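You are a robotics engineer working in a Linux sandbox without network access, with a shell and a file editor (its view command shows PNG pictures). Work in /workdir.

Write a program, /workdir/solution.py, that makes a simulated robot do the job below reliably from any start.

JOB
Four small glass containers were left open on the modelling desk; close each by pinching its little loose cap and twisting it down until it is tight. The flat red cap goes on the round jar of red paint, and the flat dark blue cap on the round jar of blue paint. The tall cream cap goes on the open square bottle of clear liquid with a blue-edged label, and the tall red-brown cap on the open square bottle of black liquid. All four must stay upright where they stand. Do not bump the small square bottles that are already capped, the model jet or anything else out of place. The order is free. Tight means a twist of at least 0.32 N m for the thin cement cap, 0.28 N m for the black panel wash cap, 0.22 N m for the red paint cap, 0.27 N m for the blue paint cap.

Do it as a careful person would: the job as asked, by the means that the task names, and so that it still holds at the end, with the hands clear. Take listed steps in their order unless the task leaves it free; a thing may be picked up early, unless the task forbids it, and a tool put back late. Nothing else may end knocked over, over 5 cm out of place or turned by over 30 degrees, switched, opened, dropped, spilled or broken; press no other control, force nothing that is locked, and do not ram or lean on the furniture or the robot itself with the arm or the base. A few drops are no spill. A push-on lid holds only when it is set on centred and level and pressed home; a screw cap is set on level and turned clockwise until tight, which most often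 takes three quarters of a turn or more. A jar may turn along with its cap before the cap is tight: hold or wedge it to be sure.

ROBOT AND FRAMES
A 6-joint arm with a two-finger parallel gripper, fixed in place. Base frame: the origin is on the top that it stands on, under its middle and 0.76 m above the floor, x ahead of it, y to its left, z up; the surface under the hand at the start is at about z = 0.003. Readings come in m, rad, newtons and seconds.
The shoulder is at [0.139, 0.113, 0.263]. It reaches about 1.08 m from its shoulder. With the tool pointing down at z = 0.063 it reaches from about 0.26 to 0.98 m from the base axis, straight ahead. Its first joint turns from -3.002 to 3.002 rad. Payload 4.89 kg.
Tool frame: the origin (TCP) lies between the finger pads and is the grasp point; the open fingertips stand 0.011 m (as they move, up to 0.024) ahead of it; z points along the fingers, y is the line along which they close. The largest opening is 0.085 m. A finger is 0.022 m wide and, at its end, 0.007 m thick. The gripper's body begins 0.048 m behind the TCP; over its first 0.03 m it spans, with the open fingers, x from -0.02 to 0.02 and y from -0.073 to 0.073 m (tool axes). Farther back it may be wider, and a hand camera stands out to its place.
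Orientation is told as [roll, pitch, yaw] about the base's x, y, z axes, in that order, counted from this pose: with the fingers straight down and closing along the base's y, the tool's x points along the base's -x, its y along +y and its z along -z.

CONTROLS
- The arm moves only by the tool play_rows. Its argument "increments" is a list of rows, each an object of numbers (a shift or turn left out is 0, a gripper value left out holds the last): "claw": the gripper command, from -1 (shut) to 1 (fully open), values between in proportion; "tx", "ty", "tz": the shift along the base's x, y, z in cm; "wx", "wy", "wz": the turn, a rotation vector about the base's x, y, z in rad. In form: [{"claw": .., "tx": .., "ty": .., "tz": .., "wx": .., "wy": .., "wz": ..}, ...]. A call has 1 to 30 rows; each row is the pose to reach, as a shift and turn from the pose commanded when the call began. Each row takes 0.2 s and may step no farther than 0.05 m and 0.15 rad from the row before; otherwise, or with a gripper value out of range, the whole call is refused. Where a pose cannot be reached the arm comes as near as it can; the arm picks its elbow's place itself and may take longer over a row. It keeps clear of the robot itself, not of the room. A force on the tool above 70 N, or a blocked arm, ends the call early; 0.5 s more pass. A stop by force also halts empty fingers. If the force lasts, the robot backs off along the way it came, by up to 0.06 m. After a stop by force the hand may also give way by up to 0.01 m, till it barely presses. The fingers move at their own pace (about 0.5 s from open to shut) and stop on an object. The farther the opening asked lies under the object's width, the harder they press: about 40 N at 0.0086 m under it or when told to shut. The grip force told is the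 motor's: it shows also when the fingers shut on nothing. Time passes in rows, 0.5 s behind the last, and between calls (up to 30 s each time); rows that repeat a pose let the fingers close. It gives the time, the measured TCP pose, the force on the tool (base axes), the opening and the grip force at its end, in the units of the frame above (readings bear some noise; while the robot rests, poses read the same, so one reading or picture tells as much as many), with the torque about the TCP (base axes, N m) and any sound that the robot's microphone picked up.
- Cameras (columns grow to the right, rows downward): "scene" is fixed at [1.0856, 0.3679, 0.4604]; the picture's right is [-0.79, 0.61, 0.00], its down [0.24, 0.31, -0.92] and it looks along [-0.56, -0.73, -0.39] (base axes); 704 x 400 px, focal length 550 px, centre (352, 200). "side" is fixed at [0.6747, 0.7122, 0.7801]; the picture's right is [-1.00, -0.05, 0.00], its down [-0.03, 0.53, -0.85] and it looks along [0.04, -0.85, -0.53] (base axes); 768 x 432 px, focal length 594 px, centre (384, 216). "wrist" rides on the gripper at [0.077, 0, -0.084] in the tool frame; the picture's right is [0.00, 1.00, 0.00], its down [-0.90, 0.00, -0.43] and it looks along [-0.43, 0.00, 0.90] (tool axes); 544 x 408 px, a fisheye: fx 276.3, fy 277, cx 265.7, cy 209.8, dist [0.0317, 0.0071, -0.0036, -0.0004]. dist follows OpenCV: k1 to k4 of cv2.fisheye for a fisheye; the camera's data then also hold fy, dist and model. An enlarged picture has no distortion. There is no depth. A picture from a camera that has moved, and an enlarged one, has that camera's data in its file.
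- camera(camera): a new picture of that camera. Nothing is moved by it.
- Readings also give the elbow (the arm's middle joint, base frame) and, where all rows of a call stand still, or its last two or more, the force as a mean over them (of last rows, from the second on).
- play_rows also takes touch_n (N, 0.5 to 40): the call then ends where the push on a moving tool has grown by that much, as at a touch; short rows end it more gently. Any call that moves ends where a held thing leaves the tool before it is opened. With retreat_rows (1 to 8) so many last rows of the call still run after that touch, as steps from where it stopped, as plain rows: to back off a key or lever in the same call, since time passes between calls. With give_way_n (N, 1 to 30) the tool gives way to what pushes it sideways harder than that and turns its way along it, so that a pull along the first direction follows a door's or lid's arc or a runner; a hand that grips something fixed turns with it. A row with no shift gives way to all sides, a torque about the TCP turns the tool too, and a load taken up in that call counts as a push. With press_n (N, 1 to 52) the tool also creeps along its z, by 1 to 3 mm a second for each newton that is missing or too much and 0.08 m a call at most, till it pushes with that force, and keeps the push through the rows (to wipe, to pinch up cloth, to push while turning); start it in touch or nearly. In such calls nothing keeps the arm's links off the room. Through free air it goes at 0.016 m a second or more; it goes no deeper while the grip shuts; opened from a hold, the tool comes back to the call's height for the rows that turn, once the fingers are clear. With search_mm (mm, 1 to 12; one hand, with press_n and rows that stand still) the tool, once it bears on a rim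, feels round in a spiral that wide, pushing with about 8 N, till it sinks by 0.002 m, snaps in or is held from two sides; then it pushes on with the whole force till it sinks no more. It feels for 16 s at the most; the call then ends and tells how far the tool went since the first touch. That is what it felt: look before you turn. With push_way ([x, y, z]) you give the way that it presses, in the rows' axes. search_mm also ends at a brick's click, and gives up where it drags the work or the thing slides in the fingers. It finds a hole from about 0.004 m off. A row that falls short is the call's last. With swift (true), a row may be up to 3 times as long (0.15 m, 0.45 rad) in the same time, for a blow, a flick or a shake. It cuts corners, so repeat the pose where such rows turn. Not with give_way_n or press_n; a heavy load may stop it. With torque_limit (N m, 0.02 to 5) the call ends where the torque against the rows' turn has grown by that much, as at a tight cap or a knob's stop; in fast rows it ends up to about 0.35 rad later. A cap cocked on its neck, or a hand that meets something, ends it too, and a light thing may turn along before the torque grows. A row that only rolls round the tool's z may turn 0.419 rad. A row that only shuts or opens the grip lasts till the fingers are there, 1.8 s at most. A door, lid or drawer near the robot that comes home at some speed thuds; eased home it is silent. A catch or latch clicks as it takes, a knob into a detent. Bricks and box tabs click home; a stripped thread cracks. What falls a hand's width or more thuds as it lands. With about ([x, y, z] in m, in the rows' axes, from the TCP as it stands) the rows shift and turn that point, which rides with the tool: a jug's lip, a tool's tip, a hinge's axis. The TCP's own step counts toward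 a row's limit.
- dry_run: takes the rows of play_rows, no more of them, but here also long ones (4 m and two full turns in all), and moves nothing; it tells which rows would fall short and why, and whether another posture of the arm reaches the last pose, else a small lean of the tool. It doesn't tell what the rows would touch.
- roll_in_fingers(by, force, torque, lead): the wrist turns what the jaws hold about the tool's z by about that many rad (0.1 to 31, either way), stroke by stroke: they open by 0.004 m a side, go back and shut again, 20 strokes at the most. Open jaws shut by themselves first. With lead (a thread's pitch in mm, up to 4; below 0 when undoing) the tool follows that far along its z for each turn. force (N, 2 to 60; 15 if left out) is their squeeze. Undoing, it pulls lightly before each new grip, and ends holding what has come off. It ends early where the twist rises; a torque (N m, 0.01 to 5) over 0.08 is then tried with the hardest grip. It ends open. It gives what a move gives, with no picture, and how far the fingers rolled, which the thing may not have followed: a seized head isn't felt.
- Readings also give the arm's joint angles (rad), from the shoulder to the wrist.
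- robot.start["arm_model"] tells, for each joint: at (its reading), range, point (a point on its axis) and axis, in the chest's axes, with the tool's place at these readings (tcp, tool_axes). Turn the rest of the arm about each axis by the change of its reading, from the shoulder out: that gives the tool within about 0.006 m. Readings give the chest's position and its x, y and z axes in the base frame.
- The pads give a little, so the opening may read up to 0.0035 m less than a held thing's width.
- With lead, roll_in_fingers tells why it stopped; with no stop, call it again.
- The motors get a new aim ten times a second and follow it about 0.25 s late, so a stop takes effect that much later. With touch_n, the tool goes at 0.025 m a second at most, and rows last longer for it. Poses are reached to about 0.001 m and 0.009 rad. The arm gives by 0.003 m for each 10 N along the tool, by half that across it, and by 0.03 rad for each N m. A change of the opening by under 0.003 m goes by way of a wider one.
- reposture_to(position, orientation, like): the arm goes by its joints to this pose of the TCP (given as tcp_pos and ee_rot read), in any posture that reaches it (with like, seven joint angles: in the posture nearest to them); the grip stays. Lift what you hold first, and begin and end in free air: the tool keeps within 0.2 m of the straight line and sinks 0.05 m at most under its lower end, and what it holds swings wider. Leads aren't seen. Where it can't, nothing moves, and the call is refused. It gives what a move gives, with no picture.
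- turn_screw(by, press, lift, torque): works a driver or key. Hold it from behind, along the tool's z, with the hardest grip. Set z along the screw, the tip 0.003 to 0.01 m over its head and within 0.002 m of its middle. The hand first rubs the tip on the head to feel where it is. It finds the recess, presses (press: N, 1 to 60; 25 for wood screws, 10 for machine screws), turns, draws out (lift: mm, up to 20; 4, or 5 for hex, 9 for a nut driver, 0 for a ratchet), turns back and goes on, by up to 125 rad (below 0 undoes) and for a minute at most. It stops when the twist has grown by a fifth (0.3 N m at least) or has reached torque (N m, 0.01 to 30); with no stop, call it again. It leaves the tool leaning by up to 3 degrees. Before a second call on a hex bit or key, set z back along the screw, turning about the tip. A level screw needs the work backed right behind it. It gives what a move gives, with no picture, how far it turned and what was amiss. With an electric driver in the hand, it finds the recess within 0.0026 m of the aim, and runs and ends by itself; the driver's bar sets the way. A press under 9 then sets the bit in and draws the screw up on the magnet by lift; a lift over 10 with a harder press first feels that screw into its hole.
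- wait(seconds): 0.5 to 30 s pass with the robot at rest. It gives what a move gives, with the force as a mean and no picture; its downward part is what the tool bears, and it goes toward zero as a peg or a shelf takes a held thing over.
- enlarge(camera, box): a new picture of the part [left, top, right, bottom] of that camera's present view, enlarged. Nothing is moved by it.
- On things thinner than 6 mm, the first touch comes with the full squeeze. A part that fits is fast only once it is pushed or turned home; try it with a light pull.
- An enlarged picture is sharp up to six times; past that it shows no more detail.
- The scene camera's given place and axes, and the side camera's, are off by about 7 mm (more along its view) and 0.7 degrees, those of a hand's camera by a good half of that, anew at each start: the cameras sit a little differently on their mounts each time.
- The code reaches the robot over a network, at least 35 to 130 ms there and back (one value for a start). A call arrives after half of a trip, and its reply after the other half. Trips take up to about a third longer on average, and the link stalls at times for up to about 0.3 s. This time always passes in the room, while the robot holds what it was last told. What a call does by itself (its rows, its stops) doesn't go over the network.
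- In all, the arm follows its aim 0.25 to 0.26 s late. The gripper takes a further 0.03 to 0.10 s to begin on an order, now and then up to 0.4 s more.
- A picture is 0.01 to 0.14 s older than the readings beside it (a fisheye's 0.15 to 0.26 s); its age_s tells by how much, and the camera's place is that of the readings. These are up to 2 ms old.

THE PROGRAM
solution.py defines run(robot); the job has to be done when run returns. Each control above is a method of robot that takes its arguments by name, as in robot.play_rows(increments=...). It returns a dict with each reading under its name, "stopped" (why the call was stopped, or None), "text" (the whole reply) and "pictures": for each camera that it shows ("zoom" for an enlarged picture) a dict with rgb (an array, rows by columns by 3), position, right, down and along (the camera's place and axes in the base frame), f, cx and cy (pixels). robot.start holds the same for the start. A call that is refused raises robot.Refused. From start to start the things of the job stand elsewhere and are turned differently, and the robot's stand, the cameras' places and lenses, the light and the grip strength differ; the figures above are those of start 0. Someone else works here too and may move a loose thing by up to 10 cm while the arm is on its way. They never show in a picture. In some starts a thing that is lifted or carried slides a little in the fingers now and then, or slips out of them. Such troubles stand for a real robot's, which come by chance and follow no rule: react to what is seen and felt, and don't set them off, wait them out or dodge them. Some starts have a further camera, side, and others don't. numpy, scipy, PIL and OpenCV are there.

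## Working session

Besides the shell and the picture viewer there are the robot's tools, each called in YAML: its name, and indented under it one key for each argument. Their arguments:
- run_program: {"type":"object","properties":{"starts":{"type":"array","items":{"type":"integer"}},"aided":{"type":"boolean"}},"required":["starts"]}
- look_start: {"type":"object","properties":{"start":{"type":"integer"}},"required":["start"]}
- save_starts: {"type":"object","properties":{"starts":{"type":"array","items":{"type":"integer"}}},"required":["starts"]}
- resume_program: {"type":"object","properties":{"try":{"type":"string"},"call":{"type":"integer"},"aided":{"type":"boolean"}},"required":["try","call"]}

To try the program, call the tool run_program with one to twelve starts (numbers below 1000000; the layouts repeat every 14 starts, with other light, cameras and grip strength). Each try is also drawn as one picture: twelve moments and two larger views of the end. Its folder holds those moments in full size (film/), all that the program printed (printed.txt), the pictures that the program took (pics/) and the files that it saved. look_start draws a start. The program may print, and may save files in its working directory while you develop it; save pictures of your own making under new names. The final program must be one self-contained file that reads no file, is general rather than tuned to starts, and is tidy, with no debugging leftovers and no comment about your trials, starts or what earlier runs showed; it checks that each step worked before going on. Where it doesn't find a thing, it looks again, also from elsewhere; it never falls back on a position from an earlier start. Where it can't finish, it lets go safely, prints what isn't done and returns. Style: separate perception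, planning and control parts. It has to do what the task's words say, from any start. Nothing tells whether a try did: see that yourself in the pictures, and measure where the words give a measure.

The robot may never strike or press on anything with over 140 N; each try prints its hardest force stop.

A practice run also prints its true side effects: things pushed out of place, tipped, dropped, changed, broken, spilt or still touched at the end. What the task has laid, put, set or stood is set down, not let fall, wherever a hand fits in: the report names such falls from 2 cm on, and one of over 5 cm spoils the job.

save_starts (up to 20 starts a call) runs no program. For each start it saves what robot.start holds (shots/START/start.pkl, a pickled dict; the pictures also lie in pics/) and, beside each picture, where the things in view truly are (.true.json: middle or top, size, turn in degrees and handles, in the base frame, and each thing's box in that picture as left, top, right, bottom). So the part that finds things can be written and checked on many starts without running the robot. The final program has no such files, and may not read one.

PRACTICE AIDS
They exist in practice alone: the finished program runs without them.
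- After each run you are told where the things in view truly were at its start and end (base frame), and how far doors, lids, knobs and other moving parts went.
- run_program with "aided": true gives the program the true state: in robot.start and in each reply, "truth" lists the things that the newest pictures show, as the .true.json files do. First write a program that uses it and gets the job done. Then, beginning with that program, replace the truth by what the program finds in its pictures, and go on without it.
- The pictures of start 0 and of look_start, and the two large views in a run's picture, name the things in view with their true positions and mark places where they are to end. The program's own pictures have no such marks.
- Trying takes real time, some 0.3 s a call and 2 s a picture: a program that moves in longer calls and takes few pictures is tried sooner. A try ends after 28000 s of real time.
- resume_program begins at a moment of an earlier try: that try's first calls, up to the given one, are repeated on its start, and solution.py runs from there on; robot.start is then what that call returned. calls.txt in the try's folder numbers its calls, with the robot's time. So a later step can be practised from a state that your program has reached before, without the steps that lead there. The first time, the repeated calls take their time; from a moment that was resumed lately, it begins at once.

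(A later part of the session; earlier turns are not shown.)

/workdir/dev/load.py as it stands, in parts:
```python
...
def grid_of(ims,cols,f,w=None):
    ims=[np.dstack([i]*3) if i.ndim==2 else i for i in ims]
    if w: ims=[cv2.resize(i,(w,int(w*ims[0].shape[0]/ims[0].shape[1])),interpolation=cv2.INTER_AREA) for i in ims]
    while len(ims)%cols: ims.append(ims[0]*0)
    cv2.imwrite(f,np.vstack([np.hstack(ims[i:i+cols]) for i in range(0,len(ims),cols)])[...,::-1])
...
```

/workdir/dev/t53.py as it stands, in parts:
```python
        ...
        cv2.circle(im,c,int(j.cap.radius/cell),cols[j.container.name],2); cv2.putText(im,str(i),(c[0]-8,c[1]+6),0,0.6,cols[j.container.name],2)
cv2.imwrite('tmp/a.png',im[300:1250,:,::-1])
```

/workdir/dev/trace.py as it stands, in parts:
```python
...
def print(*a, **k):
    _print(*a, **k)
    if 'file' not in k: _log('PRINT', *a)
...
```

run_program:
  starts: [149,150,151,152,153,154,159]

```text
start 149: the program ran to its end; ended at 1282 s after 664 calls; force stops 0; side effects: none; picture: runs/055_start149/film.png
truly, at the start (base frame, m): black panel wash middle [0.622, -0.363, 0.028], turned 76.0 degrees; thin cement middle [0.817, -0.407, 0.028], turned -103.0 degrees; red paint jar middle [0.664, -0.475, 0.024], turned 88.0 degrees; blue paint jar middle [0.756, -0.41, 0.024], turned -146.0 degrees; grey panel wash middle [0.6, -0.43, 0.028], turned -150.0 degrees; desk lamp shade middle [0.395, -0.19, 0.283], turned to 0.0 degrees (shut 0.0, open 45.0); port wing middle [0.567, -0.087, 0.072], turned -138.0 degrees; port tailplane middle [0.519, -0.177, 0.061], turned to 0.0 degrees (shut 0.0, open 16.0); port wheel middle [0.613, -0.144, 0.035], turned -150.0 degrees; model jet middle [0.686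, -0.159, 0.075], turned -150.0 degrees; masking marker middle [0.343, -0.073, 0.009], turned -180.0 degrees; starboard tailplane middle [0.589, -0.296, 0.061], turned to 0.0 degrees (shut 0.0, open 16.0); cockpit canopy middle [0.64, -0.044, 0.012], turned 172.0 degrees; lid middle [0.293, -0.092, 0.009], turned 179.0 degrees; missile pylon middle [0.72, -0.105, 0.031], turned -136.0 degrees; work mat middle [0.679, -0.148, 0.004], turned 180.0 degrees
truly, at the end (base frame, m): black panel wash middle [0.622, -0.362, 0.028], turned 79.0 degrees; thin cement middle [0.817, -0.406, 0.028], turned -100.0 degrees; red paint jar middle [0.665, -0.475, 0.024], turned 79.0 degrees; blue paint jar middle [0.756, -0.409, 0.024], turned -163.0 degrees; grey panel wash middle [0.6, -0.43, 0.028], turned -150.0 degrees; model jet middle [0.686, -0.159, 0.075], turned -150.0 degrees; port wing middle [0.567, -0.087, 0.072], turned -138.0 degrees; starboard wing middle [0.69, -0.298, 0.072], turned 18.0 degrees; missile pylon middle [0.72, -0.105, 0.031], turned -136.0 degrees; port wheel middle [0.613, -0.144, 0.035], turned -150.0 degrees; turntable plate middle [0.697, -0.162, 0.02], turned to -0.0 degrees (shut 0.0, open 360.0); paint turntable middle [0.697, -0.162, 0.009], turned -180.0 degrees; work mat middle [0.679, -0.148, 0.004], turned -180.0 degrees; port tailplane middle [0.519, -0.177, 0.061], turned to 0.0 degrees (shut 0.0, open 16.0); starboard tailplane middle [0.589, -0.296, 0.061], turned to 0.0 degrees (shut 0.0, open 16.0); desk lamp shade middle [0.395, -0.19, 0.283], turned to 0.0 degrees (shut 0.0, open 45.0)
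truly, parts that move: desk lamp shade turns from 0 (shut) to 45 (open) degrees: 0 at the start, 0 to 0 on the way, 0 at the end; port tailplane turns from 0 (shut) to 16 (open) degrees: 0 at the start, 0 to 0 on the way, 0 at the end; starboard tailplane turns from 0 (shut) to 16 (open) degrees: 0 at the start, 0 to 0 on the way, 0 at the end; turntable plate turns from 0 (shut) to 360 (open) degrees: -0 at the start, -0 to -0 on the way, -0 at the end; port wing spar turns from 48 (shut) to 0 (open) degrees: 0 at the start, 0 to 0 on the way, 0 at the end; speaker key slides from 0 (shut) to 2 (open) mm: -0 at the start, -0 to -0 on the way, -0 at the end; airbrush trigger slides from 0 (shut) to 3 (open) mm: -0 at the start, -0 to -0 on the way, -0 at the end; starboard wing spar turns from 48 (shut) to 0 (open) degrees: 0 at the start, 0 to 0 on the way, 0 at the end
red paint jar: closed and tight
blue paint jar: closed and tight
black panel wash: closed and tight
thin cement: closed and tight

start 150: the program ran to its end; ended at 1389 s after 712 calls; force stops 0; side effects: none; picture: runs/055_start150/film.png
truly, at the start (base frame, m): black panel wash middle [0.792, -0.352, 0.028], turned -20.0 degrees; thin cement middle [0.78, -0.475, 0.028], turned 166.0 degrees; red paint jar middle [0.698, -0.412, 0.024], turned -85.0 degrees; blue paint jar middle [0.874, -0.366, 0.024], turned 173.0 degrees; grey panel wash middle [0.6, -0.43, 0.028], turned -150.0 degrees; port wing middle [0.567, -0.087, 0.072], turned -138.0 degrees; desk lamp shade middle [0.395, -0.19, 0.283], turned to 0.0 degrees (shut 0.0, open 45.0); port tailplane middle [0.519, -0.177, 0.061], turned to 0.0 degrees (shut 0.0, open 16.0); port wheel middle [0.613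, -0.144, 0.035], turned -150.0 degrees; model jet middle [0.686, -0.159, 0.075], turned -150.0 degrees; cockpit canopy middle [0.64, -0.044, 0.012], turned 172.0 degrees; missile pylon middle [0.72, -0.105, 0.031], turned -136.0 degrees; work mat middle [0.679, -0.148, 0.004], turned 180.0 degrees; turntable plate middle [0.697, -0.162, 0.02], turned to -0.0 degrees (shut 0.0, open 360.0); paint turntable middle [0.697, -0.162, 0.009], turned -180.0 degrees; masking marker middle [0.343, -0.073, 0.009], turned -180.0 degrees
truly, at the end (base frame, m): black panel wash middle [0.792, -0.351, 0.028], turned -16.0 degrees; thin cement middle [0.775, -0.478, 0.028], turned 171.0 degrees; red paint jar middle [0.698, -0.409, 0.024], turned -96.0 degrees; blue paint jar middle [0.877, -0.362, 0.024], turned 152.0 degrees; grey panel wash middle [0.6, -0.43, 0.028], turned -150.0 degrees; model jet middle [0.686, -0.159, 0.075], turned -150.0 degrees; port wing middle [0.567, -0.087, 0.072], turned -138.0 degrees; starboard wing middle [0.69, -0.298, 0.072], turned 18.0 degrees; port wheel middle [0.613, -0.144, 0.035], turned -150.0 degrees; missile pylon middle [0.72, -0.105, 0.031], turned -136.0 degrees; turntable plate middle [0.697, -0.162, 0.02], turned to -0.0 degrees (shut 0.0, open 360.0); paint turntable middle [0.697, -0.162, 0.009], turned 180.0 degrees; port tailplane middle [0.519, -0.177, 0.061], turned to 0.0 degrees (shut 0.0, open 16.0); work mat middle [0.679, -0.148, 0.004], turned 180.0 degrees; starboard tailplane middle [0.589, -0.296, 0.061], turned to 0.0 degrees (shut 0.0, open 16.0); desk lamp shade middle [0.395, -0.19, 0.283], turned to 0.0 degrees (shut 0.0, open 45.0)
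truly, parts that move: desk lamp shade turns from 0 (shut) to 45 (open) degrees: 0 at the start, 0 to 0 on the way, 0 at the end; port tailplane turns from 0 (shut) to 16 (open) degrees: 0 at the start, 0 to 0 on the way, 0 at the end; turntable plate turns from 0 (shut) to 360 (open) degrees: -0 at the start, -0 to -0 on the way, -0 at the end; starboard tailplane turns from 0 (shut) to 16 (open) degrees: 0 at the start, 0 to 0 on the way, 0 at the end; port wing spar turns from 48 (shut) to 0 (open) degrees: 0 at the start, 0 to 0 on the way, 0 at the end; airbrush trigger slides from 0 (shut) to 3 (open) mm: -0 at the start, -0 to -0 on the way, -0 at the end
red paint jar: closed and tight
blue paint jar: closed and tight
black panel wash: closed and tight
thin cement: closed and tight

start 151: the program ran to its end; ended at 1349 s after 671 calls; force stops 1, the hardest at 70 N; side effects: none; picture: runs/055_start151/film.png
truly, at the start (base frame, m): black panel wash middle [0.792, -0.356, 0.028], turned -176.0 degrees; thin cement middle [0.659, -0.44, 0.028], turned -3.0 degrees; red paint jar middle [0.615, -0.368, 0.024], turned -30.0 degrees; blue paint jar middle [0.89, -0.33, 0.024], turned 180.0 degrees; grey panel wash middle [0.6, -0.43, 0.028], turned -150.0 degrees; desk lamp arm middle [0.204, -0.402, 0.309], turned to 0.0 degrees (shut 0.0, open 75.0); desk lamp plug middle [0.04, -0.574, 0.155], turned 180.0 degrees; desk lamp key middle [0.2, -0.543, 0.012], slid to -0.0 (shut 0.0, open 0.002); paint dish middle [0.3, -0.43, 0.013], turned 180.0 degrees; desk lamp cord middle [0.072, -0.555, 0.034]; desk lamp shade middle [0.395, -0.19, 0.283], turned to 0.0 degrees (shut 0.0, open 45.0); pipette middle [0.442, -0.487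, 0.029], turned -97.0 degrees; pipette middle [0.448, -0.461, 0.036], turned -90.0 degrees; pipette middle [0.444, -0.444, 0.039], turned 135.0 degrees; pipette middle [0.453, -0.482, 0.033], turned -89.0 degrees; pipette middle [0.441, -0.478, 0.024], turned -93.0 degrees
truly, at the end (base frame, m): black panel wash middle [0.786, -0.352, 0.028], turned -170.0 degrees; thin cement middle [0.654, -0.435, 0.028], turned 2.0 degrees; red paint jar middle [0.615, -0.369, 0.024], turned -41.0 degrees; blue paint jar middle [0.89, -0.331, 0.024], turned 164.0 degrees; grey panel wash middle [0.6, -0.43, 0.028], turned -150.0 degrees; model jet middle [0.686, -0.16, 0.075], turned -150.0 degrees; port wing middle [0.567, -0.087, 0.072], turned -138.0 degrees; starboard wing middle [0.69, -0.299, 0.072], turned 18.0 degrees; port wheel middle [0.613, -0.144, 0.035], turned -150.0 degrees; missile pylon middle [0.72, -0.105, 0.031], turned -136.0 degrees; turntable plate middle [0.697, -0.162, 0.02], turned to 0.0 degrees (shut 0.0, open 360.0); port tailplane middle [0.519, -0.177, 0.061], turned to 0.0 degrees (shut 0.0, open 16.0); paint turntable middle [0.697, -0.162, 0.009], turned 180.0 degrees; starboard tailplane middle [0.589, -0.296, 0.061], turned to 0.0 degrees (shut 0.0, open 16.0); work mat middle [0.679, -0.148, 0.004], turned 180.0 degrees; desk lamp shade middle [0.395, -0.19, 0.283], turned to 0.0 degrees (shut 0.0, open 45.0)
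truly, parts that move: desk lamp arm turns from 0 (shut) to 75 (open) degrees: 0 at the start, 0 to 0 on the way, 0 at the end; desk lamp key slides from 0 (shut) to 2 (open) mm: -0 at the start, -0 to -0 on the way, -0 at the end; desk lamp shade turns from 0 (shut) to 45 (open) degrees: 0 at the start, 0 to 0 on the way, 0 at the end; starboard tailplane turns from 0 (shut) to 16 (open) degrees: 0 at the start, 0 to 0 on the way, 0 at the end; turntable plate turns from 0 (shut) to 360 (open) degrees: -0 at the start, -0 to -0 on the way, 0 at the end; port tailplane turns from 0 (shut) to 16 (open) degrees: 0 at the start, 0 to 0 on the way, 0 at the end; port wing spar turns from 48 (shut) to 0 (open) degrees: 0 at the start, 0 to 0 on the way, 0 at the end; airbrush trigger slides from 0 (shut) to 3 (open) mm: -0 at the start, -0 to -0 on the way, -0 at the end
red paint jar: closed and tight
blue paint jar: closed and tight
black panel wash: closed and tight
thin cement: closed and tight

start 152: the program ran to its end; ended at 1246 s after 637 calls; force stops 0; side effects: none; picture: runs/055_start152/film.png
truly, at the start (base frame, m): black panel wash middle [0.774, -0.375, 0.028], turned 13.0 degrees; thin cement middle [0.628, -0.357, 0.028], turned 154.0 degrees; red paint jar middle [0.748, -0.455, 0.024], turned 73.0 degrees; blue paint jar middle [0.89, -0.33, 0.024], turned 180.0 degrees; grey panel wash middle [0.6, -0.43, 0.028], turned -150.0 degrees; pipette middle [0.449, -0.461, 0.036], turned -90.0 degrees; pipette middle [0.442, -0.469, 0.036], turned -92.0 degrees; pipette middle [0.453, -0.481, 0.033], turned -89.0 degrees; pipette middle [0.444, -0.444, 0.039], turned 135.0 degrees; pipette middle [0.442, -0.487, 0.029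], turned -97.0 degrees; pipette middle [0.449, -0.443, 0.031], turned 107.0 degrees; pipette middle [0.444, -0.472, 0.029], turned -96.0 degrees; pipette middle [0.444, -0.457, 0.026], turned -93.0 degrees; pipette middle [0.445, -0.45, 0.027], turned -93.0 degrees; pipette middle [0.441, -0.478, 0.024], turned -93.0 degrees; pipette middle [0.45, -0.466, 0.027], turned -91.0 degrees
truly, at the end (base frame, m): black panel wash middle [0.772, -0.374, 0.028], turned 17.0 degrees; thin cement middle [0.621, -0.355, 0.028], turned 172.0 degrees; red paint jar middle [0.746, -0.452, 0.024], turned 64.0 degrees; blue paint jar middle [0.89, -0.329, 0.024], turned 162.0 degrees; grey panel wash middle [0.6, -0.43, 0.028], turned -150.0 degrees; model jet middle [0.686, -0.159, 0.075], turned -150.0 degrees; port wing middle [0.567, -0.087, 0.072], turned -138.0 degrees; starboard wing middle [0.69, -0.298, 0.072], turned 18.0 degrees; missile pylon middle [0.72, -0.105, 0.031], turned -136.0 degrees; port wheel middle [0.613, -0.144, 0.035], turned -150.0 degrees; turntable plate middle [0.697, -0.162, 0.02], turned to 0.0 degrees (shut 0.0, open 360.0); paint turntable middle [0.697, -0.162, 0.009], turned -180.0 degrees; work mat middle [0.679, -0.148, 0.004], turned -180.0 degrees; port tailplane middle [0.519, -0.177, 0.061], turned to 0.0 degrees (shut 0.0, open 16.0); starboard tailplane middle [0.589, -0.296, 0.061], turned to 0.0 degrees (shut 0.0, open 16.0); cockpit canopy middle [0.64, -0.044, 0.012], turned 173.0 degrees
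truly, parts that move: desk lamp shade turns from 0 (shut) to 45 (open) degrees: 0 at the start, 0 to 0 on the way, 0 at the end; port tailplane turns from 0 (shut) to 16 (open) degrees: 0 at the start, 0 to 0 on the way, 0 at the end; starboard tailplane turns from 0 (shut) to 16 (open) degrees: 0 at the start, 0 to 0 on the way, 0 at the end; turntable plate turns from 0 (shut) to 360 (open) degrees: -0 at the start, -0 to -0 on the way, 0 at the end; port wing spar turns from 48 (shut) to 0 (open) degrees: 0 at the start, 0 to 0 on the way, 0 at the end; airbrush trigger slides from 0 (shut) to 3 (open) mm: -0 at the start, -0 to -0 on the way, -0 at the end; speaker key slides from 0 (shut) to 2 (open) mm: -0 at the start, -0 to -0 on the way, -0 at the end; starboard wing spar turns from 48 (shut) to 0 (open) degrees: 0 at the start, 0 to 0 on the way, 0 at the end
red paint jar: closed and tight
blue paint jar: closed and tight
black panel wash: closed and tight
thin cement: closed and tight

start 153: the program ran to its end; ended at 1430 s after 709 calls; force stops 0; side effects: thin cement/cap tipped; picture: runs/055_start153/film.png
truly, at the start (base frame, m): black panel wash middle [0.8, 0.261, 0.028], turned -167.0 degrees; thin cement middle [0.842, 0.203, 0.028], turned -175.0 degrees; red paint jar middle [0.658, 0.091, 0.024], turned -23.0 degrees; blue paint jar middle [0.863, 0.396, 0.024], turned -135.0 degrees; grey panel wash middle [0.728, 0.12, 0.028], turned -105.0 degrees; desk lamp shade middle [0.413, 0.145, 0.283], turned to 0.0 degrees (shut 0.0, open 45.0); desk lamp arm middle [0.429, -0.14, 0.309], turned to 0.0 degrees (shut 0.0, open 75.0); sponge middle [0.286, -0.004, 0.019]; lid middle [0.273, 0.142, 0.009], turned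 -136.0 degrees; masking marker middle [0.294, 0.191, 0.009], turned -135.0 degrees; sanding block middle [0.382, 0.064, 0.011], turned -45.0 degrees
truly, at the end (base frame, m): black panel wash middle [0.8, 0.264, 0.028], turned -164.0 degrees; thin cement middle [0.849, 0.204, 0.028], turned -172.0 degrees; red paint jar middle [0.657, 0.089, 0.024], turned -36.0 degrees; blue paint jar middle [0.868, 0.396, 0.024], turned -152.0 degrees; grey panel wash middle [0.728, 0.12, 0.028], turned -105.0 degrees; model jet middle [0.598, 0.372, 0.075], turned -105.0 degrees; port wing middle [0.462, 0.339, 0.072], turned -93.0 degrees; starboard wing middle [0.699, 0.277, 0.072], turned 63.0 degrees; port wheel middle [0.535, 0.332, 0.035], turned -105.0 degrees; missile pylon middle [0.583, 0.435, 0.031], turned -91.0 degrees; turntable plate middle [0.607, 0.378, 0.02], turned to 0.0 degrees (shut 0.0, open 360.0); paint turntable middle [0.607, 0.378, 0.009], turned -135.0 degrees; port tailplane middle [0.492, 0.242, 0.061], turned to 0.0 degrees (shut 0.0, open 16.0); work mat middle [0.585, 0.375, 0.004], turned -135.0 degrees; starboard tailplane middle [0.626, 0.207, 0.061], turned to 0.0 degrees (shut 0.0, open 16.0); desk lamp shade middle [0.413, 0.145, 0.283], turned to 0.0 degrees (shut 0.0, open 45.0)
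truly, parts that move: desk lamp shade turns from 0 (shut) to 45 (open) degrees: 0 at the start, 0 to 0 on the way, 0 at the end; desk lamp arm turns from 0 (shut) to 75 (open) degrees: 0 at the start, 0 to 0 on the way, 0 at the end; port tailplane turns from 0 (shut) to 16 (open) degrees: 0 at the start, 0 to 0 on the way, 0 at the end; starboard tailplane turns from 0 (shut) to 16 (open) degrees: 0 at the start, 0 to 0 on the way, 0 at the end; turntable plate turns from 0 (shut) to 360 (open) degrees: -0 at the start, -0 to -0 on the way, 0 at the end; port wing spar turns from 48 (shut) to 0 (open) degrees: 0 at the start, 0 to 0 on the way, 0 at the end; speaker key slides from 0 (shut) to 2 (open) mm: -0 at the start, -0 to -0 on the way, -0 at the end; airbrush trigger slides from 0 (shut) to 3 (open) mm: -0 at the start, -0 to -0 on the way, -0 at the end
thin cement: the thin cement cap has been moved
red paint jar: closed and tight
blue paint jar: closed and tight
black panel wash: closed and tight
thin cement: closed and tight

start 154: the program ran to its end; ended at 1310 s after 691 calls; force stops 0; side effects: none; picture: runs/055_start154/film.png
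truly, at the start (base frame, m): black panel wash middle [0.828, -0.458, 0.028], turned -56.0 degrees; thin cement middle [0.811, -0.384, 0.028], turned 128.0 degrees; red paint jar middle [0.694, -0.382, 0.024], turned 23.0 degrees; blue paint jar middle [0.89, -0.33, 0.024], turned 180.0 degrees; grey panel wash middle [0.6, -0.43, 0.028], turned -150.0 degrees; port wing middle [0.567, -0.087, 0.072], turned -138.0 degrees; port tailplane middle [0.519, -0.177, 0.061], turned to 0.0 degrees (shut 0.0, open 16.0); model jet middle [0.686, -0.159, 0.075], turned -150.0 degrees; port wheel middle [0.613, -0.144, 0.035], turned -150.0 degrees; desk lamp shade middle [0.395, -0.19, 0.283], turned to 0.0 degrees (shut 0.0, open 45.0); cockpit canopy middle [0.64, -0.044, 0.012], turned 172.0 degrees; missile pylon middle [0.72, -0.105, 0.031], turned -136.0 degrees; turntable plate middle [0.697, -0.162, 0.02], turned to -0.0 degrees (shut 0.0, open 360.0); work mat middle [0.679, -0.148, 0.004], turned 180.0 degrees; paint turntable middle [0.697, -0.162, 0.009], turned -180.0 degrees; starboard tailplane middle [0.589, -0.296, 0.061], turned to 0.0 degrees (shut 0.0, open 16.0)
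truly, at the end (base frame, m): black panel wash middle [0.825, -0.455, 0.028], turned -52.0 degrees; thin cement middle [0.809, -0.383, 0.028], turned 143.0 degrees; red paint jar middle [0.693, -0.381, 0.024], turned 12.0 degrees; blue paint jar middle [0.888, -0.329, 0.024], turned 160.0 degrees; grey panel wash middle [0.6, -0.43, 0.028], turned -150.0 degrees; model jet middle [0.686, -0.159, 0.075], turned -150.0 degrees; starboard wing middle [0.69, -0.298, 0.072], turned 18.0 degrees; port wing middle [0.567, -0.087, 0.072], turned -138.0 degrees; missile pylon middle [0.72, -0.105, 0.031], turned -136.0 degrees; turntable plate middle [0.697, -0.162, 0.02], turned to -0.0 degrees (shut 0.0, open 360.0); port wheel middle [0.613, -0.144, 0.035], turned -150.0 degrees; paint turntable middle [0.697, -0.162, 0.009], turned 180.0 degrees; work mat middle [0.679, -0.148, 0.004], turned 180.0 degrees; starboard tailplane middle [0.589, -0.296, 0.061], turned to 0.0 degrees (shut 0.0, open 16.0); port tailplane middle [0.519, -0.177, 0.061], turned to 0.0 degrees (shut 0.0, open 16.0); cockpit canopy middle [0.64, -0.044, 0.012], turned 172.0 degrees
truly, parts that move: port tailplane turns from 0 (shut) to 16 (open) degrees: 0 at the start, 0 to 0 on the way, 0 at the end; desk lamp shade turns from 0 (shut) to 45 (open) degrees: 0 at the start, 0 to 0 on the way, 0 at the end; turntable plate turns from 0 (shut) to 360 (open) degrees: -0 at the start, -0 to -0 on the way, -0 at the end; starboard tailplane turns from 0 (shut) to 16 (open) degrees: 0 at the start, 0 to 0 on the way, 0 at the end; port wing spar turns from 48 (shut) to 0 (open) degrees: 0 at the start, 0 to 0 on the way, 0 at the end; airbrush trigger slides from 0 (shut) to 3 (open) mm: -0 at the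 start, -0 to -0 on the way, -0 at the end; speaker key slides from 0 (shut) to 2 (open) mm: -0 at the start, -0 to -0 on the way, -0 at the end
red paint jar: closed and tight
blue paint jar: closed and tight
black panel wash: closed and tight
thin cement: closed and tight

start 159: the program ran to its end; ended at 1410 s after 730 calls; force stops 0; side effects: none; picture: runs/055_start159/film.png
truly, at the start (base frame, m): black panel wash middle [0.523, -0.403, 0.028], turned 1.0 degrees; thin cement middle [0.83, -0.393, 0.028], turned -163.0 degrees; red paint jar middle [0.733, -0.351, 0.024], turned 38.0 degrees; blue paint jar middle [0.89, -0.33, 0.024], turned 180.0 degrees; grey panel wash middle [0.6, -0.43, 0.028], turned -150.0 degrees; desk lamp shade middle [0.395, -0.19, 0.283], turned to 0.0 degrees (shut 0.0, open 45.0); port tailplane middle [0.519, -0.177, 0.061], turned to 0.0 degrees (shut 0.0, open 16.0); starboard tailplane middle [0.589, -0.296, 0.061], turned to 0.0 degrees (shut 0.0, open 16.0); port wing middle [0.567, -0.087, 0.072], turned -138.0 degrees; model jet middle [0.686, -0.159, 0.075], turned -150.0 degrees; starboard wing middle [0.69, -0.298, 0.072], turned 18.0 degrees; port wheel middle [0.613, -0.144, 0.035], turned -150.0 degrees; grey panel wash cap middle [0.6, -0.43, 0.056], turned -150.0 degrees; turntable plate middle [0.697, -0.162, 0.02], turned to -0.0 degrees (shut 0.0, open 360.0); work mat middle [0.679, -0.148, 0.004], turned 180.0 degrees; paint turntable middle [0.697, -0.162, 0.009], turned -180.0 degrees
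truly, at the end (base frame, m): black panel wash middle [0.515, -0.397, 0.028], turned 11.0 degrees; thin cement middle [0.83, -0.39, 0.028], turned -156.0 degrees; red paint jar middle [0.734, -0.349, 0.024], turned 23.0 degrees; blue paint jar middle [0.892, -0.33, 0.024], turned 163.0 degrees; grey panel wash middle [0.6, -0.43, 0.028], turned -150.0 degrees; model jet middle [0.686, -0.159, 0.075], turned -150.0 degrees; port wing middle [0.567, -0.087, 0.072], turned -138.0 degrees; starboard wing middle [0.69, -0.298, 0.072], turned 18.0 degrees; missile pylon middle [0.72, -0.105, 0.031], turned -136.0 degrees; port wheel middle [0.613, -0.144, 0.035], turned -150.0 degrees; turntable plate middle [0.697, -0.162, 0.02], turned to 0.0 degrees (shut 0.0, open 360.0); paint turntable middle [0.697, -0.162, 0.009], turned 180.0 degrees; work mat middle [0.679, -0.148, 0.004], turned 180.0 degrees; port tailplane middle [0.519, -0.177, 0.061], turned to 0.0 degrees (shut 0.0, open 16.0); starboard tailplane middle [0.589, -0.296, 0.061], turned to 0.0 degrees (shut 0.0, open 16.0); cockpit canopy middle [0.64, -0.044, 0.012], turned 172.0 degrees
truly, parts that move: desk lamp shade turns from 0 (shut) to 45 (open) degrees: 0 at the start, 0 to 0 on the way, 0 at the end; port tailplane turns from 0 (shut) to 16 (open) degrees: 0 at the start, 0 to 0 on the way, 0 at the end; starboard tailplane turns from 0 (shut) to 16 (open) degrees: 0 at the start, 0 to 0 on the way, 0 at the end; turntable plate turns from 0 (shut) to 360 (open) degrees: -0 at the start, -0 to -0 on the way, 0 at the end; port wing spar turns from 48 (shut) to 0 (open) degrees: 0 at the start, 0 to 0 on the way, 0 at the end; airbrush trigger slides from 0 (shut) to 3 (open) mm: -0 at the start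, -0 to -0 on the way, -0 at the end; speaker key slides from 0 (shut) to 2 (open) mm: -0 at the start, -0 to -0 on the way, -0 at the end
red paint jar: closed and tight
blue paint jar: closed and tight
black panel wash: closed and tight
thin cement: closed and tight
```

```bash
cd /workdir; cat runs/055_start153/printed.txt | cut -c1-200; ls runs/055_start153 runs/055_start153/film; cat dev/trace.py | head -30
```

```text
thin cement: the thin cement cap has been moved
red paint jar: closed and tight
blue paint jar: closed and tight
black panel wash: closed and tight
thin cement: closed and tight
runs/055_start153:
calls.txt
film
film.png
pics
printed.txt
solution.py

runs/055_start153/film:
00_0s.png
01_41s.png
02_73s.png
03_136s.png
04_225s.png
05_347s.png
06_437s.png
07_613s.png
08_773s.png
09_1069s.png
10_1249s.png
11_1430s.png


# ---- dev tracing ----
import time as _time, inspect as _inspect, pickle as _pickle
np.set_printoptions(precision=1, suppress=True, linewidth=200)
_T = {}
_state = {'t': 0, 'n': 0}
class _Spy:
    def __init__(s, r): s.r = r; s.start = r.start; s.Refused = r.Refused
    def __getattr__(s, n):
        def call(**k):
            rep = getattr(s.r, n)(**k); _state['n'] += 1; _state['t'] = rep.get('time', _state['t']); _state['rep'] = rep
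            for t in rep.get('truth', []) or []:
                o = _T.get(t['name'])
                if o and np.linalg.norm(np.subtract(o['centre'], t['centre'])) > 0.006 and t['name'] in [j.container.name for j in JOBS]: _log('TRUE MOVE', t['name'], o['centre'], t['centre'])
                if o and 'lamp' in t['name'] and np.linalg.norm(np.subtract(o['centre'], t['centre'])) > 0.0005: _log('LAMP MOVE', t['name'], o['centre'], t['centre'], rep.get('tcp_pos'))
                _T[t['name']] = t
            for l in rep['text'].split('\n'):
                if 'hardest press' in l and l != _state.get('hard'): _state['hard'] = l; _log('HARD', l[:120], rep.get('tcp_pos'))
                if 'sound' in l or 'heard' in l or 'micro' in l: _log('SOUND', l)
            return rep
        return call
def _log(*a):
    with open('trace.txt', 'a') as f: print('[%d %.0f]' % (_state['n'], _state['t']), *a, file=f)
def _err(kind, foot):
    t = _T.get(kind.name)
    return None if t is None or foot is None else (foot - at_height(t['centre'], t['foot_top_z'][0])) * 1000
def _wrap(cls, name, after):
    f = getattr(cls, name) if cls else globals()[name]
    def g(*a, **k):
```

View /workdir/runs/055_start153/film.png

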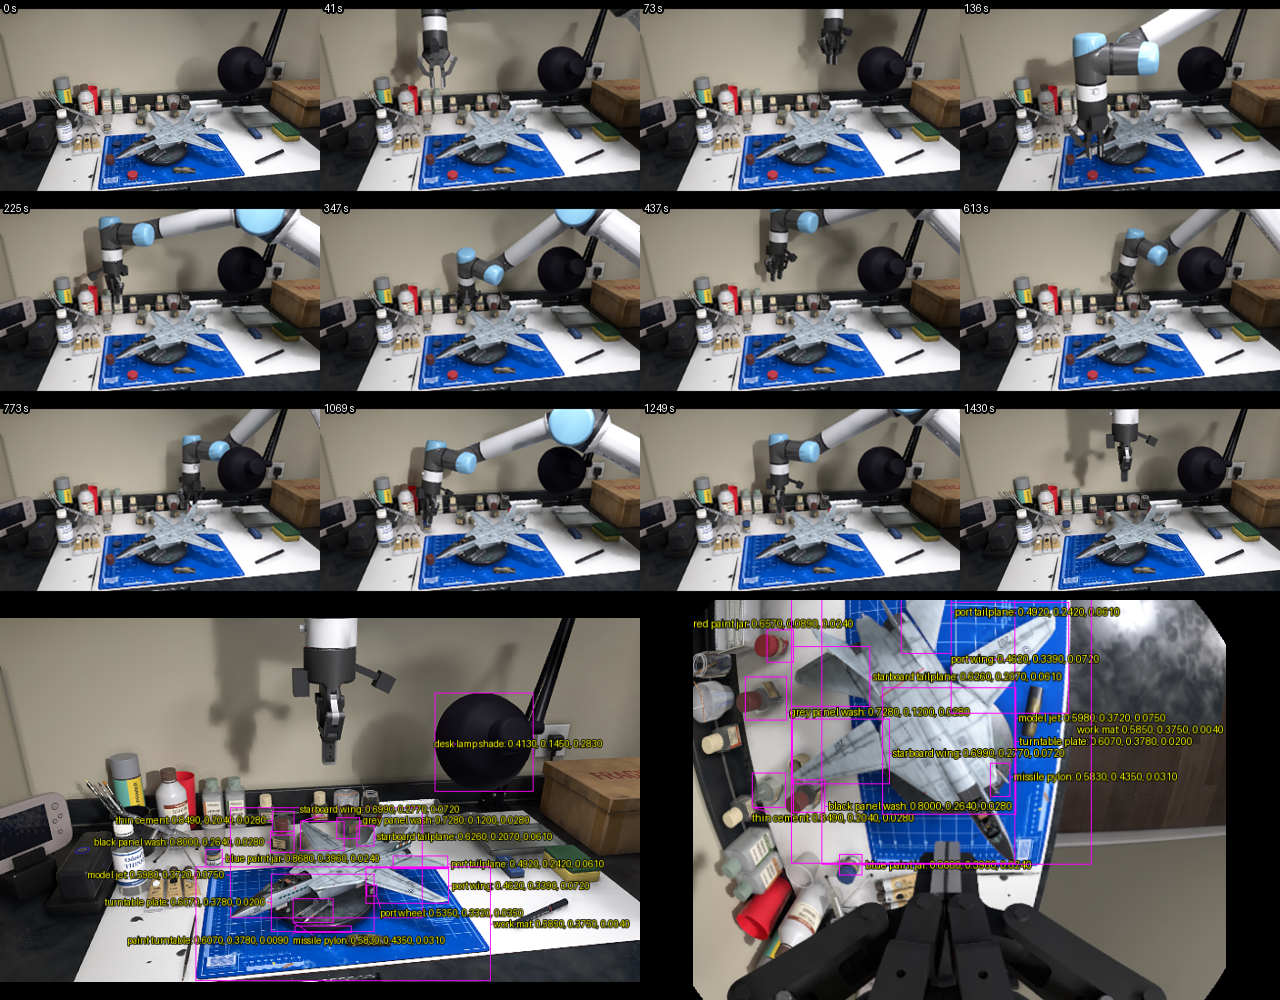

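```bash
cd /workdir && head -3 runs/055_start153/calls.txt | cut -c1-250; python - <<'E'
import glob,cv2,json,numpy as np,sys
sys.path.insert(0,'dev')
from load import *
fs=sorted(glob.glob('runs/055_start153/pics/*_zoom.png'))
print([f.split('/')[-1][:3] for f in fs])
sel=fs[24:54]
ims=[]
for f in sel:
    im=cv2.resize(cv2.imread(f)[...,::-1],(250,250)).copy(); cv2.putText(im,f.split('/')[-1][:3],(4,20),0,0.7,(255,255,0),2); ims.append(im)
grid_of(ims,6,'tmp/a.png')
E
cat parts/p4_things.py
```

```text
1 6.9 s play_rows
2 11.6 s play_rows
3 11.6 s camera
['084', '086', '089', '092', '094', '096', '099', '101', '103', '106', '108', '110', '113', '115', '117', '120', '122', '124', '127', '129', '131', '134', '136', '138', '145', '157', '161', '195', '198', '200', '208', '210', '213', '215', '217', '221', '223', '225', '228', '230', '232', '234', '236', '239', '246', '265', '268', '270', '289', '298', '309', '315', '334', '336', '338', '340', '347', '438', '440', '442', '463', '471', '485', '489', '508', '510', '512', '514', '522', '581', '583', '585', '602', '619', '626', '637', '642', '656', '658', '660', '662', '664', '672', '737', '739', '741', '757']


# ======================================================================================
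# Perception of the things of the job: round outlines at known heights, told apart by colour
# ======================================================================================


@dataclass(frozen=True)
class Kind:
    """A thing's size, its round edges as (height, radius), and the tints of its middle and its rim."""
    name: str
    radius: float
    shoulder: float
    height: float
    rings: tuple
    tints: tuple


@dataclass(frozen=True)
class Job:
    """A cap and its container, how far the tight cap reaches down over the neck, and the twist that makes it tight."""
    cap: Kind
    container: Kind
    overlap: float
    torque: float

    def seat(self, foot):
        """Where the foot of the tight cap lies when the container's foot is here."""
        return foot + (self.container.height - self.overlap) * UP


# Sizes are (radius, height of the shoulder, full height).
FLAT_CAP, TALL_CAP = (0.0155, 0.013, 0.013), (0.0135, 0.026, 0.026)
JAR, BOTTLE = (0.016, 0.033, 0.042), (0.026, 0.036, 0.050)
JAR_RINGS = ((0.0286, 0.0156), (0.0296, 0.0122))
JOBS = (
    Job(Kind("red paint cap", *FLAT_CAP, ((0.0116, 0.0155),), ((0.68, 0.10, -0.75), (0.68, 0.15, -0.75))),
        Kind("red paint jar", *JAR, JAR_RINGS, ((0.12, -0.34, -0.42), (0.63, 0.00, -0.95))), 0.009, 0.22),
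    Job(Kind("blue paint cap", *FLAT_CAP, ((0.0112, 0.0155),), ((-0.20, 0.34, -0.85), (-0.22, 0.38, -0.85))),
        Kind("blue paint jar", *JAR, JAR_RINGS, ((0.10, -0.32, -0.44), (-0.11, 0.24, -0.87))), 0.009, 0.27),
    Job(Kind("black panel wash cap", *TALL_CAP, ((0.0249, 0.0135),), ((0.36, -0.01, -0.90), (0.32, 0.07, -0.85))),
        Kind("black panel wash", *BOTTLE, ((0.0275, 0.0167), (0.0335, 0.0096)),
             ((0.01, 0.00, -1.80), (0.00, -0.02, -1.15))), 0.010, 0.28),
    Job(Kind("thin cement cap", *TALL_CAP, ((0.0259, 0.0135),), ((0.07, -0.18, -0.06), (0.07, -0.18, -0.06))),
        Kind("thin cement", *BOTTLE, ((0.0264, 0.0167),), ((-0.04, -0.03, -0.35), (-0.07, -0.03, -0.46))), 0.010, 0.32))
LEAST_TINT_TOLERANCES = np.array([(0.05, 0.05, 0.30), (0.12, 0.12, 0.35)])
TINT_TOLERANCE_GAINS = np.array([(0.4, 0, 0), (0, 0.4, 0), (0.04, 0.04, 0.25)])


def level_grid(middle, half, cell):
    steps = np.arange(-int(half / cell), int(half / cell) + 1) * cell
    return middle + np.stack(np.meshgrid(steps, steps, [0.0]), -1)[:, :, 0]


def seen_from_above(view, points):
    """The pixels of the points, and whether the view shows them steeply from above."""
    pixels, toward = view.project(points), view.position - points
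    steep = toward[..., 2] ** 2 > (0.25 if view.dist is None else 0.5) * dot(toward, toward)
    return pixels, view.inside(pixels, 2) & steep & (sample(view.clear.astype(np.float32), pixels) > 0.99)


def edge_field(view, grid):
    """The view's edges on a level grid as two maps of their doubled direction, and a map of where it sees the grid."""
    pixels, seen = seen_from_above(view, grid)
    image = np.log(sample(cv2.GaussianBlur(view.rgb.astype(np.float32), (0, 0), 0.6), pixels) + 20)
    dx, dy = cv2.Sobel(image, -1, 1, 0, scale=1 / 8), cv2.Sobel(image, -1, 0, 1, scale=1 / 8)
    strength = np.sqrt((dx * dx + dy * dy).sum(-1))
    weight = seen / (strength * (strength + 0.03) + 1e-9)
    return np.dstack([(dx * dx - dy * dy).sum(-1) * weight, (2 * dx * dy).sum(-1) * weight, seen]).astype(np.float32)


def ring_match(field, radius):
    """At each cell, how well the edges follow a ring of this radius (in cells) around it."""
    x, y = np.meshgrid(*[np.arange(-int(radius) - 3, int(radius) + 4)] * 2)
    ring = np.exp(-0.5 * ((np.hypot(x, y) - radius) / 0.8) ** 2)
    ring, angle = ring / ring.sum(), 2 * np.arctan2(y, x)
    cosine, sine, seen = (cv2.filter2D(field[..., k], -1, ring * part, borderType=cv2.BORDER_CONSTANT)
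                          for k, part in enumerate((np.cos(angle), np.sin(angle), 1.0)))
    return (cosine + sine) / np.hypot(seen, 0.7)


def white_of(views):
    """The colour that the white paper has in this light."""
    colours = np.vstack([view.rgb[view.clear][::7] for view in views]).astype(float)
    colours = colours[(colours.max(1) < 245) & (colours.min(1) > 0.6 * colours.max(1))]
    return np.median(colours[colours.sum(1) > np.percentile(colours.sum(1), 65)], axis=0)


def tint(views, white, points):
    """Redness, blueness and lightness, against white, of what the views show at the points."""
    tints = []
    for view in views:
        pixels, seen = seen_from_above(view, points)
        if seen.mean() > 0.6:
            red, green, blue = np.log((np.median(sample(view.rgb, pixels[seen]), axis=0) + 8) / (white + 8))
            tints.append((red - green, blue - green, green))
    return np.median(tints, axis=0) if tints else np.full(3, np.inf)


def resemblance(views, white, kind, foot, match):
    """How much a thing whose outline matches so well here is like this kind, colours and all; 1 at the most."""
    height, radius = kind.rings[0]
    rounds = [circle(foot + height * UP, share * radius, 24)[0] for share in (0.25, 0.5, 0.87)]
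    seen = [tint(views, white, np.vstack(rounds[:2])), tint(views, white, rounds[2])]
    tolerances = LEAST_TINT_TOLERANCES + np.abs(kind.tints) @ TINT_TOLERANCE_GAINS
    return match ** 2 * np.exp(-0.5 * ((np.subtract(seen, kind.tints) / tolerances) ** 2).max())


def outline_match(views, rings, middle, half, cell):
    """For feet on a level grid, how well the views show these rings above them."""
    matches = []
    for height, radius in rings:
        grid = level_grid(middle + height * UP, half, cell)
        matches.append(ring_match(sum(edge_field(view, grid) for view in views), radius / cell))
    return np.mean(matches, axis=0)


def likely_spots(views, white, kind, middle, half):
    """The spots where wide views may show a thing of this kind, the likeliest first."""
    match = outline_match(views, kind.rings[:1], middle, half, 0.0013)
    peaks = (match == ndimage.maximum_filter(match, 13)) & (match > 0.08)
    strongest = np.argsort(-match[peaks])[:60]
    spots = level_grid(middle, half, 0.0013)[peaks][strongest]
    worth = np.array([resemblance(views, white, kind, *found) for found in zip(spots, match[peaks][strongest])])
    return [spots[k] for k in np.argsort(-worth)[:4] if worth[k] > 0.015]


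def vertex(below, peak, above):
    """Where the parabola through three evenly spaced values peaks, in steps from the middle one."""
    return float(np.clip(0.5 * (above - below) / max(2 * peak - above - below, 1e-9), -1, 1))


def fit_on_level(views, kind, near):
    """The foot, as high as the given one, at which a thing of this kind fits close views best, and how well."""
    cell, margin = 0.0003, 55
    match = outline_match(views, kind.rings, near, 0.03, cell)[margin:-margin, margin:-margin]
    row, column = np.add(np.unravel_index(match[1:-1, 1:-1].argmax(), np.subtract(match.shape, 2)), 1)
    cells = np.array([column + vertex(*match[row, column - 1:column + 2]),
                      row + vertex(*match[row - 1:row + 2, column])])
    return near + np.r_[(cells - len(match) // 2) * cell, 0], match[row, column]


def fit_in_space(views, kind, near):
    """The foot at which a thing of this kind fits close views from several sides best, and how well."""
    step = 0.0012
    feet, matches = zip(*[fit_on_level(views, kind, near + k * step * UP) for k in range(-7, 8)])
    best = 1 + np.argmax(matches[1:-1])
    return fit_on_level(views, kind, feet[best] + step * vertex(*matches[best - 1:best + 2]) * UP)


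def identify(views, white, kind, near, ground):
    """The foot of what close views show near here, if it is more like this kind than like any other, or None."""
    foot, match = fit_in_space(views, kind, near)
    rivals = [resemblance(views, white, other, *fit_on_level(views, other, at_height(foot, level)))
              for job in JOBS for other, level in ((job.cap, near[2]), (job.container, ground)) if other is not kind]
    return foot if match > 0.37 and resemblance(views, white, kind, foot, match) > max(0.05, *rivals) else None


def belongs_to(points, kind, foot):
    """Which of the points lie on a thing of this kind that stands here."""
    away = np.linalg.norm(points[:, :2] - foot[:2], axis=1)
    return (away < kind.radius + 0.007) & (points[:, 2] < foot[2] + kind.height + 0.007)


def hull_of(kind, foot):
    """Points (x, y, z, doubt) round a thing of this kind that stands here."""
    rounds = [(kind.shoulder / 2, kind.radius), (kind.shoulder, kind.radius), (kind.height, 0.013)]
    return np.pad(np.vstack([circle(foot + height * UP, radius, 48)[0] for height, radius in rounds]), ((0, 0), (0, 1)))
```

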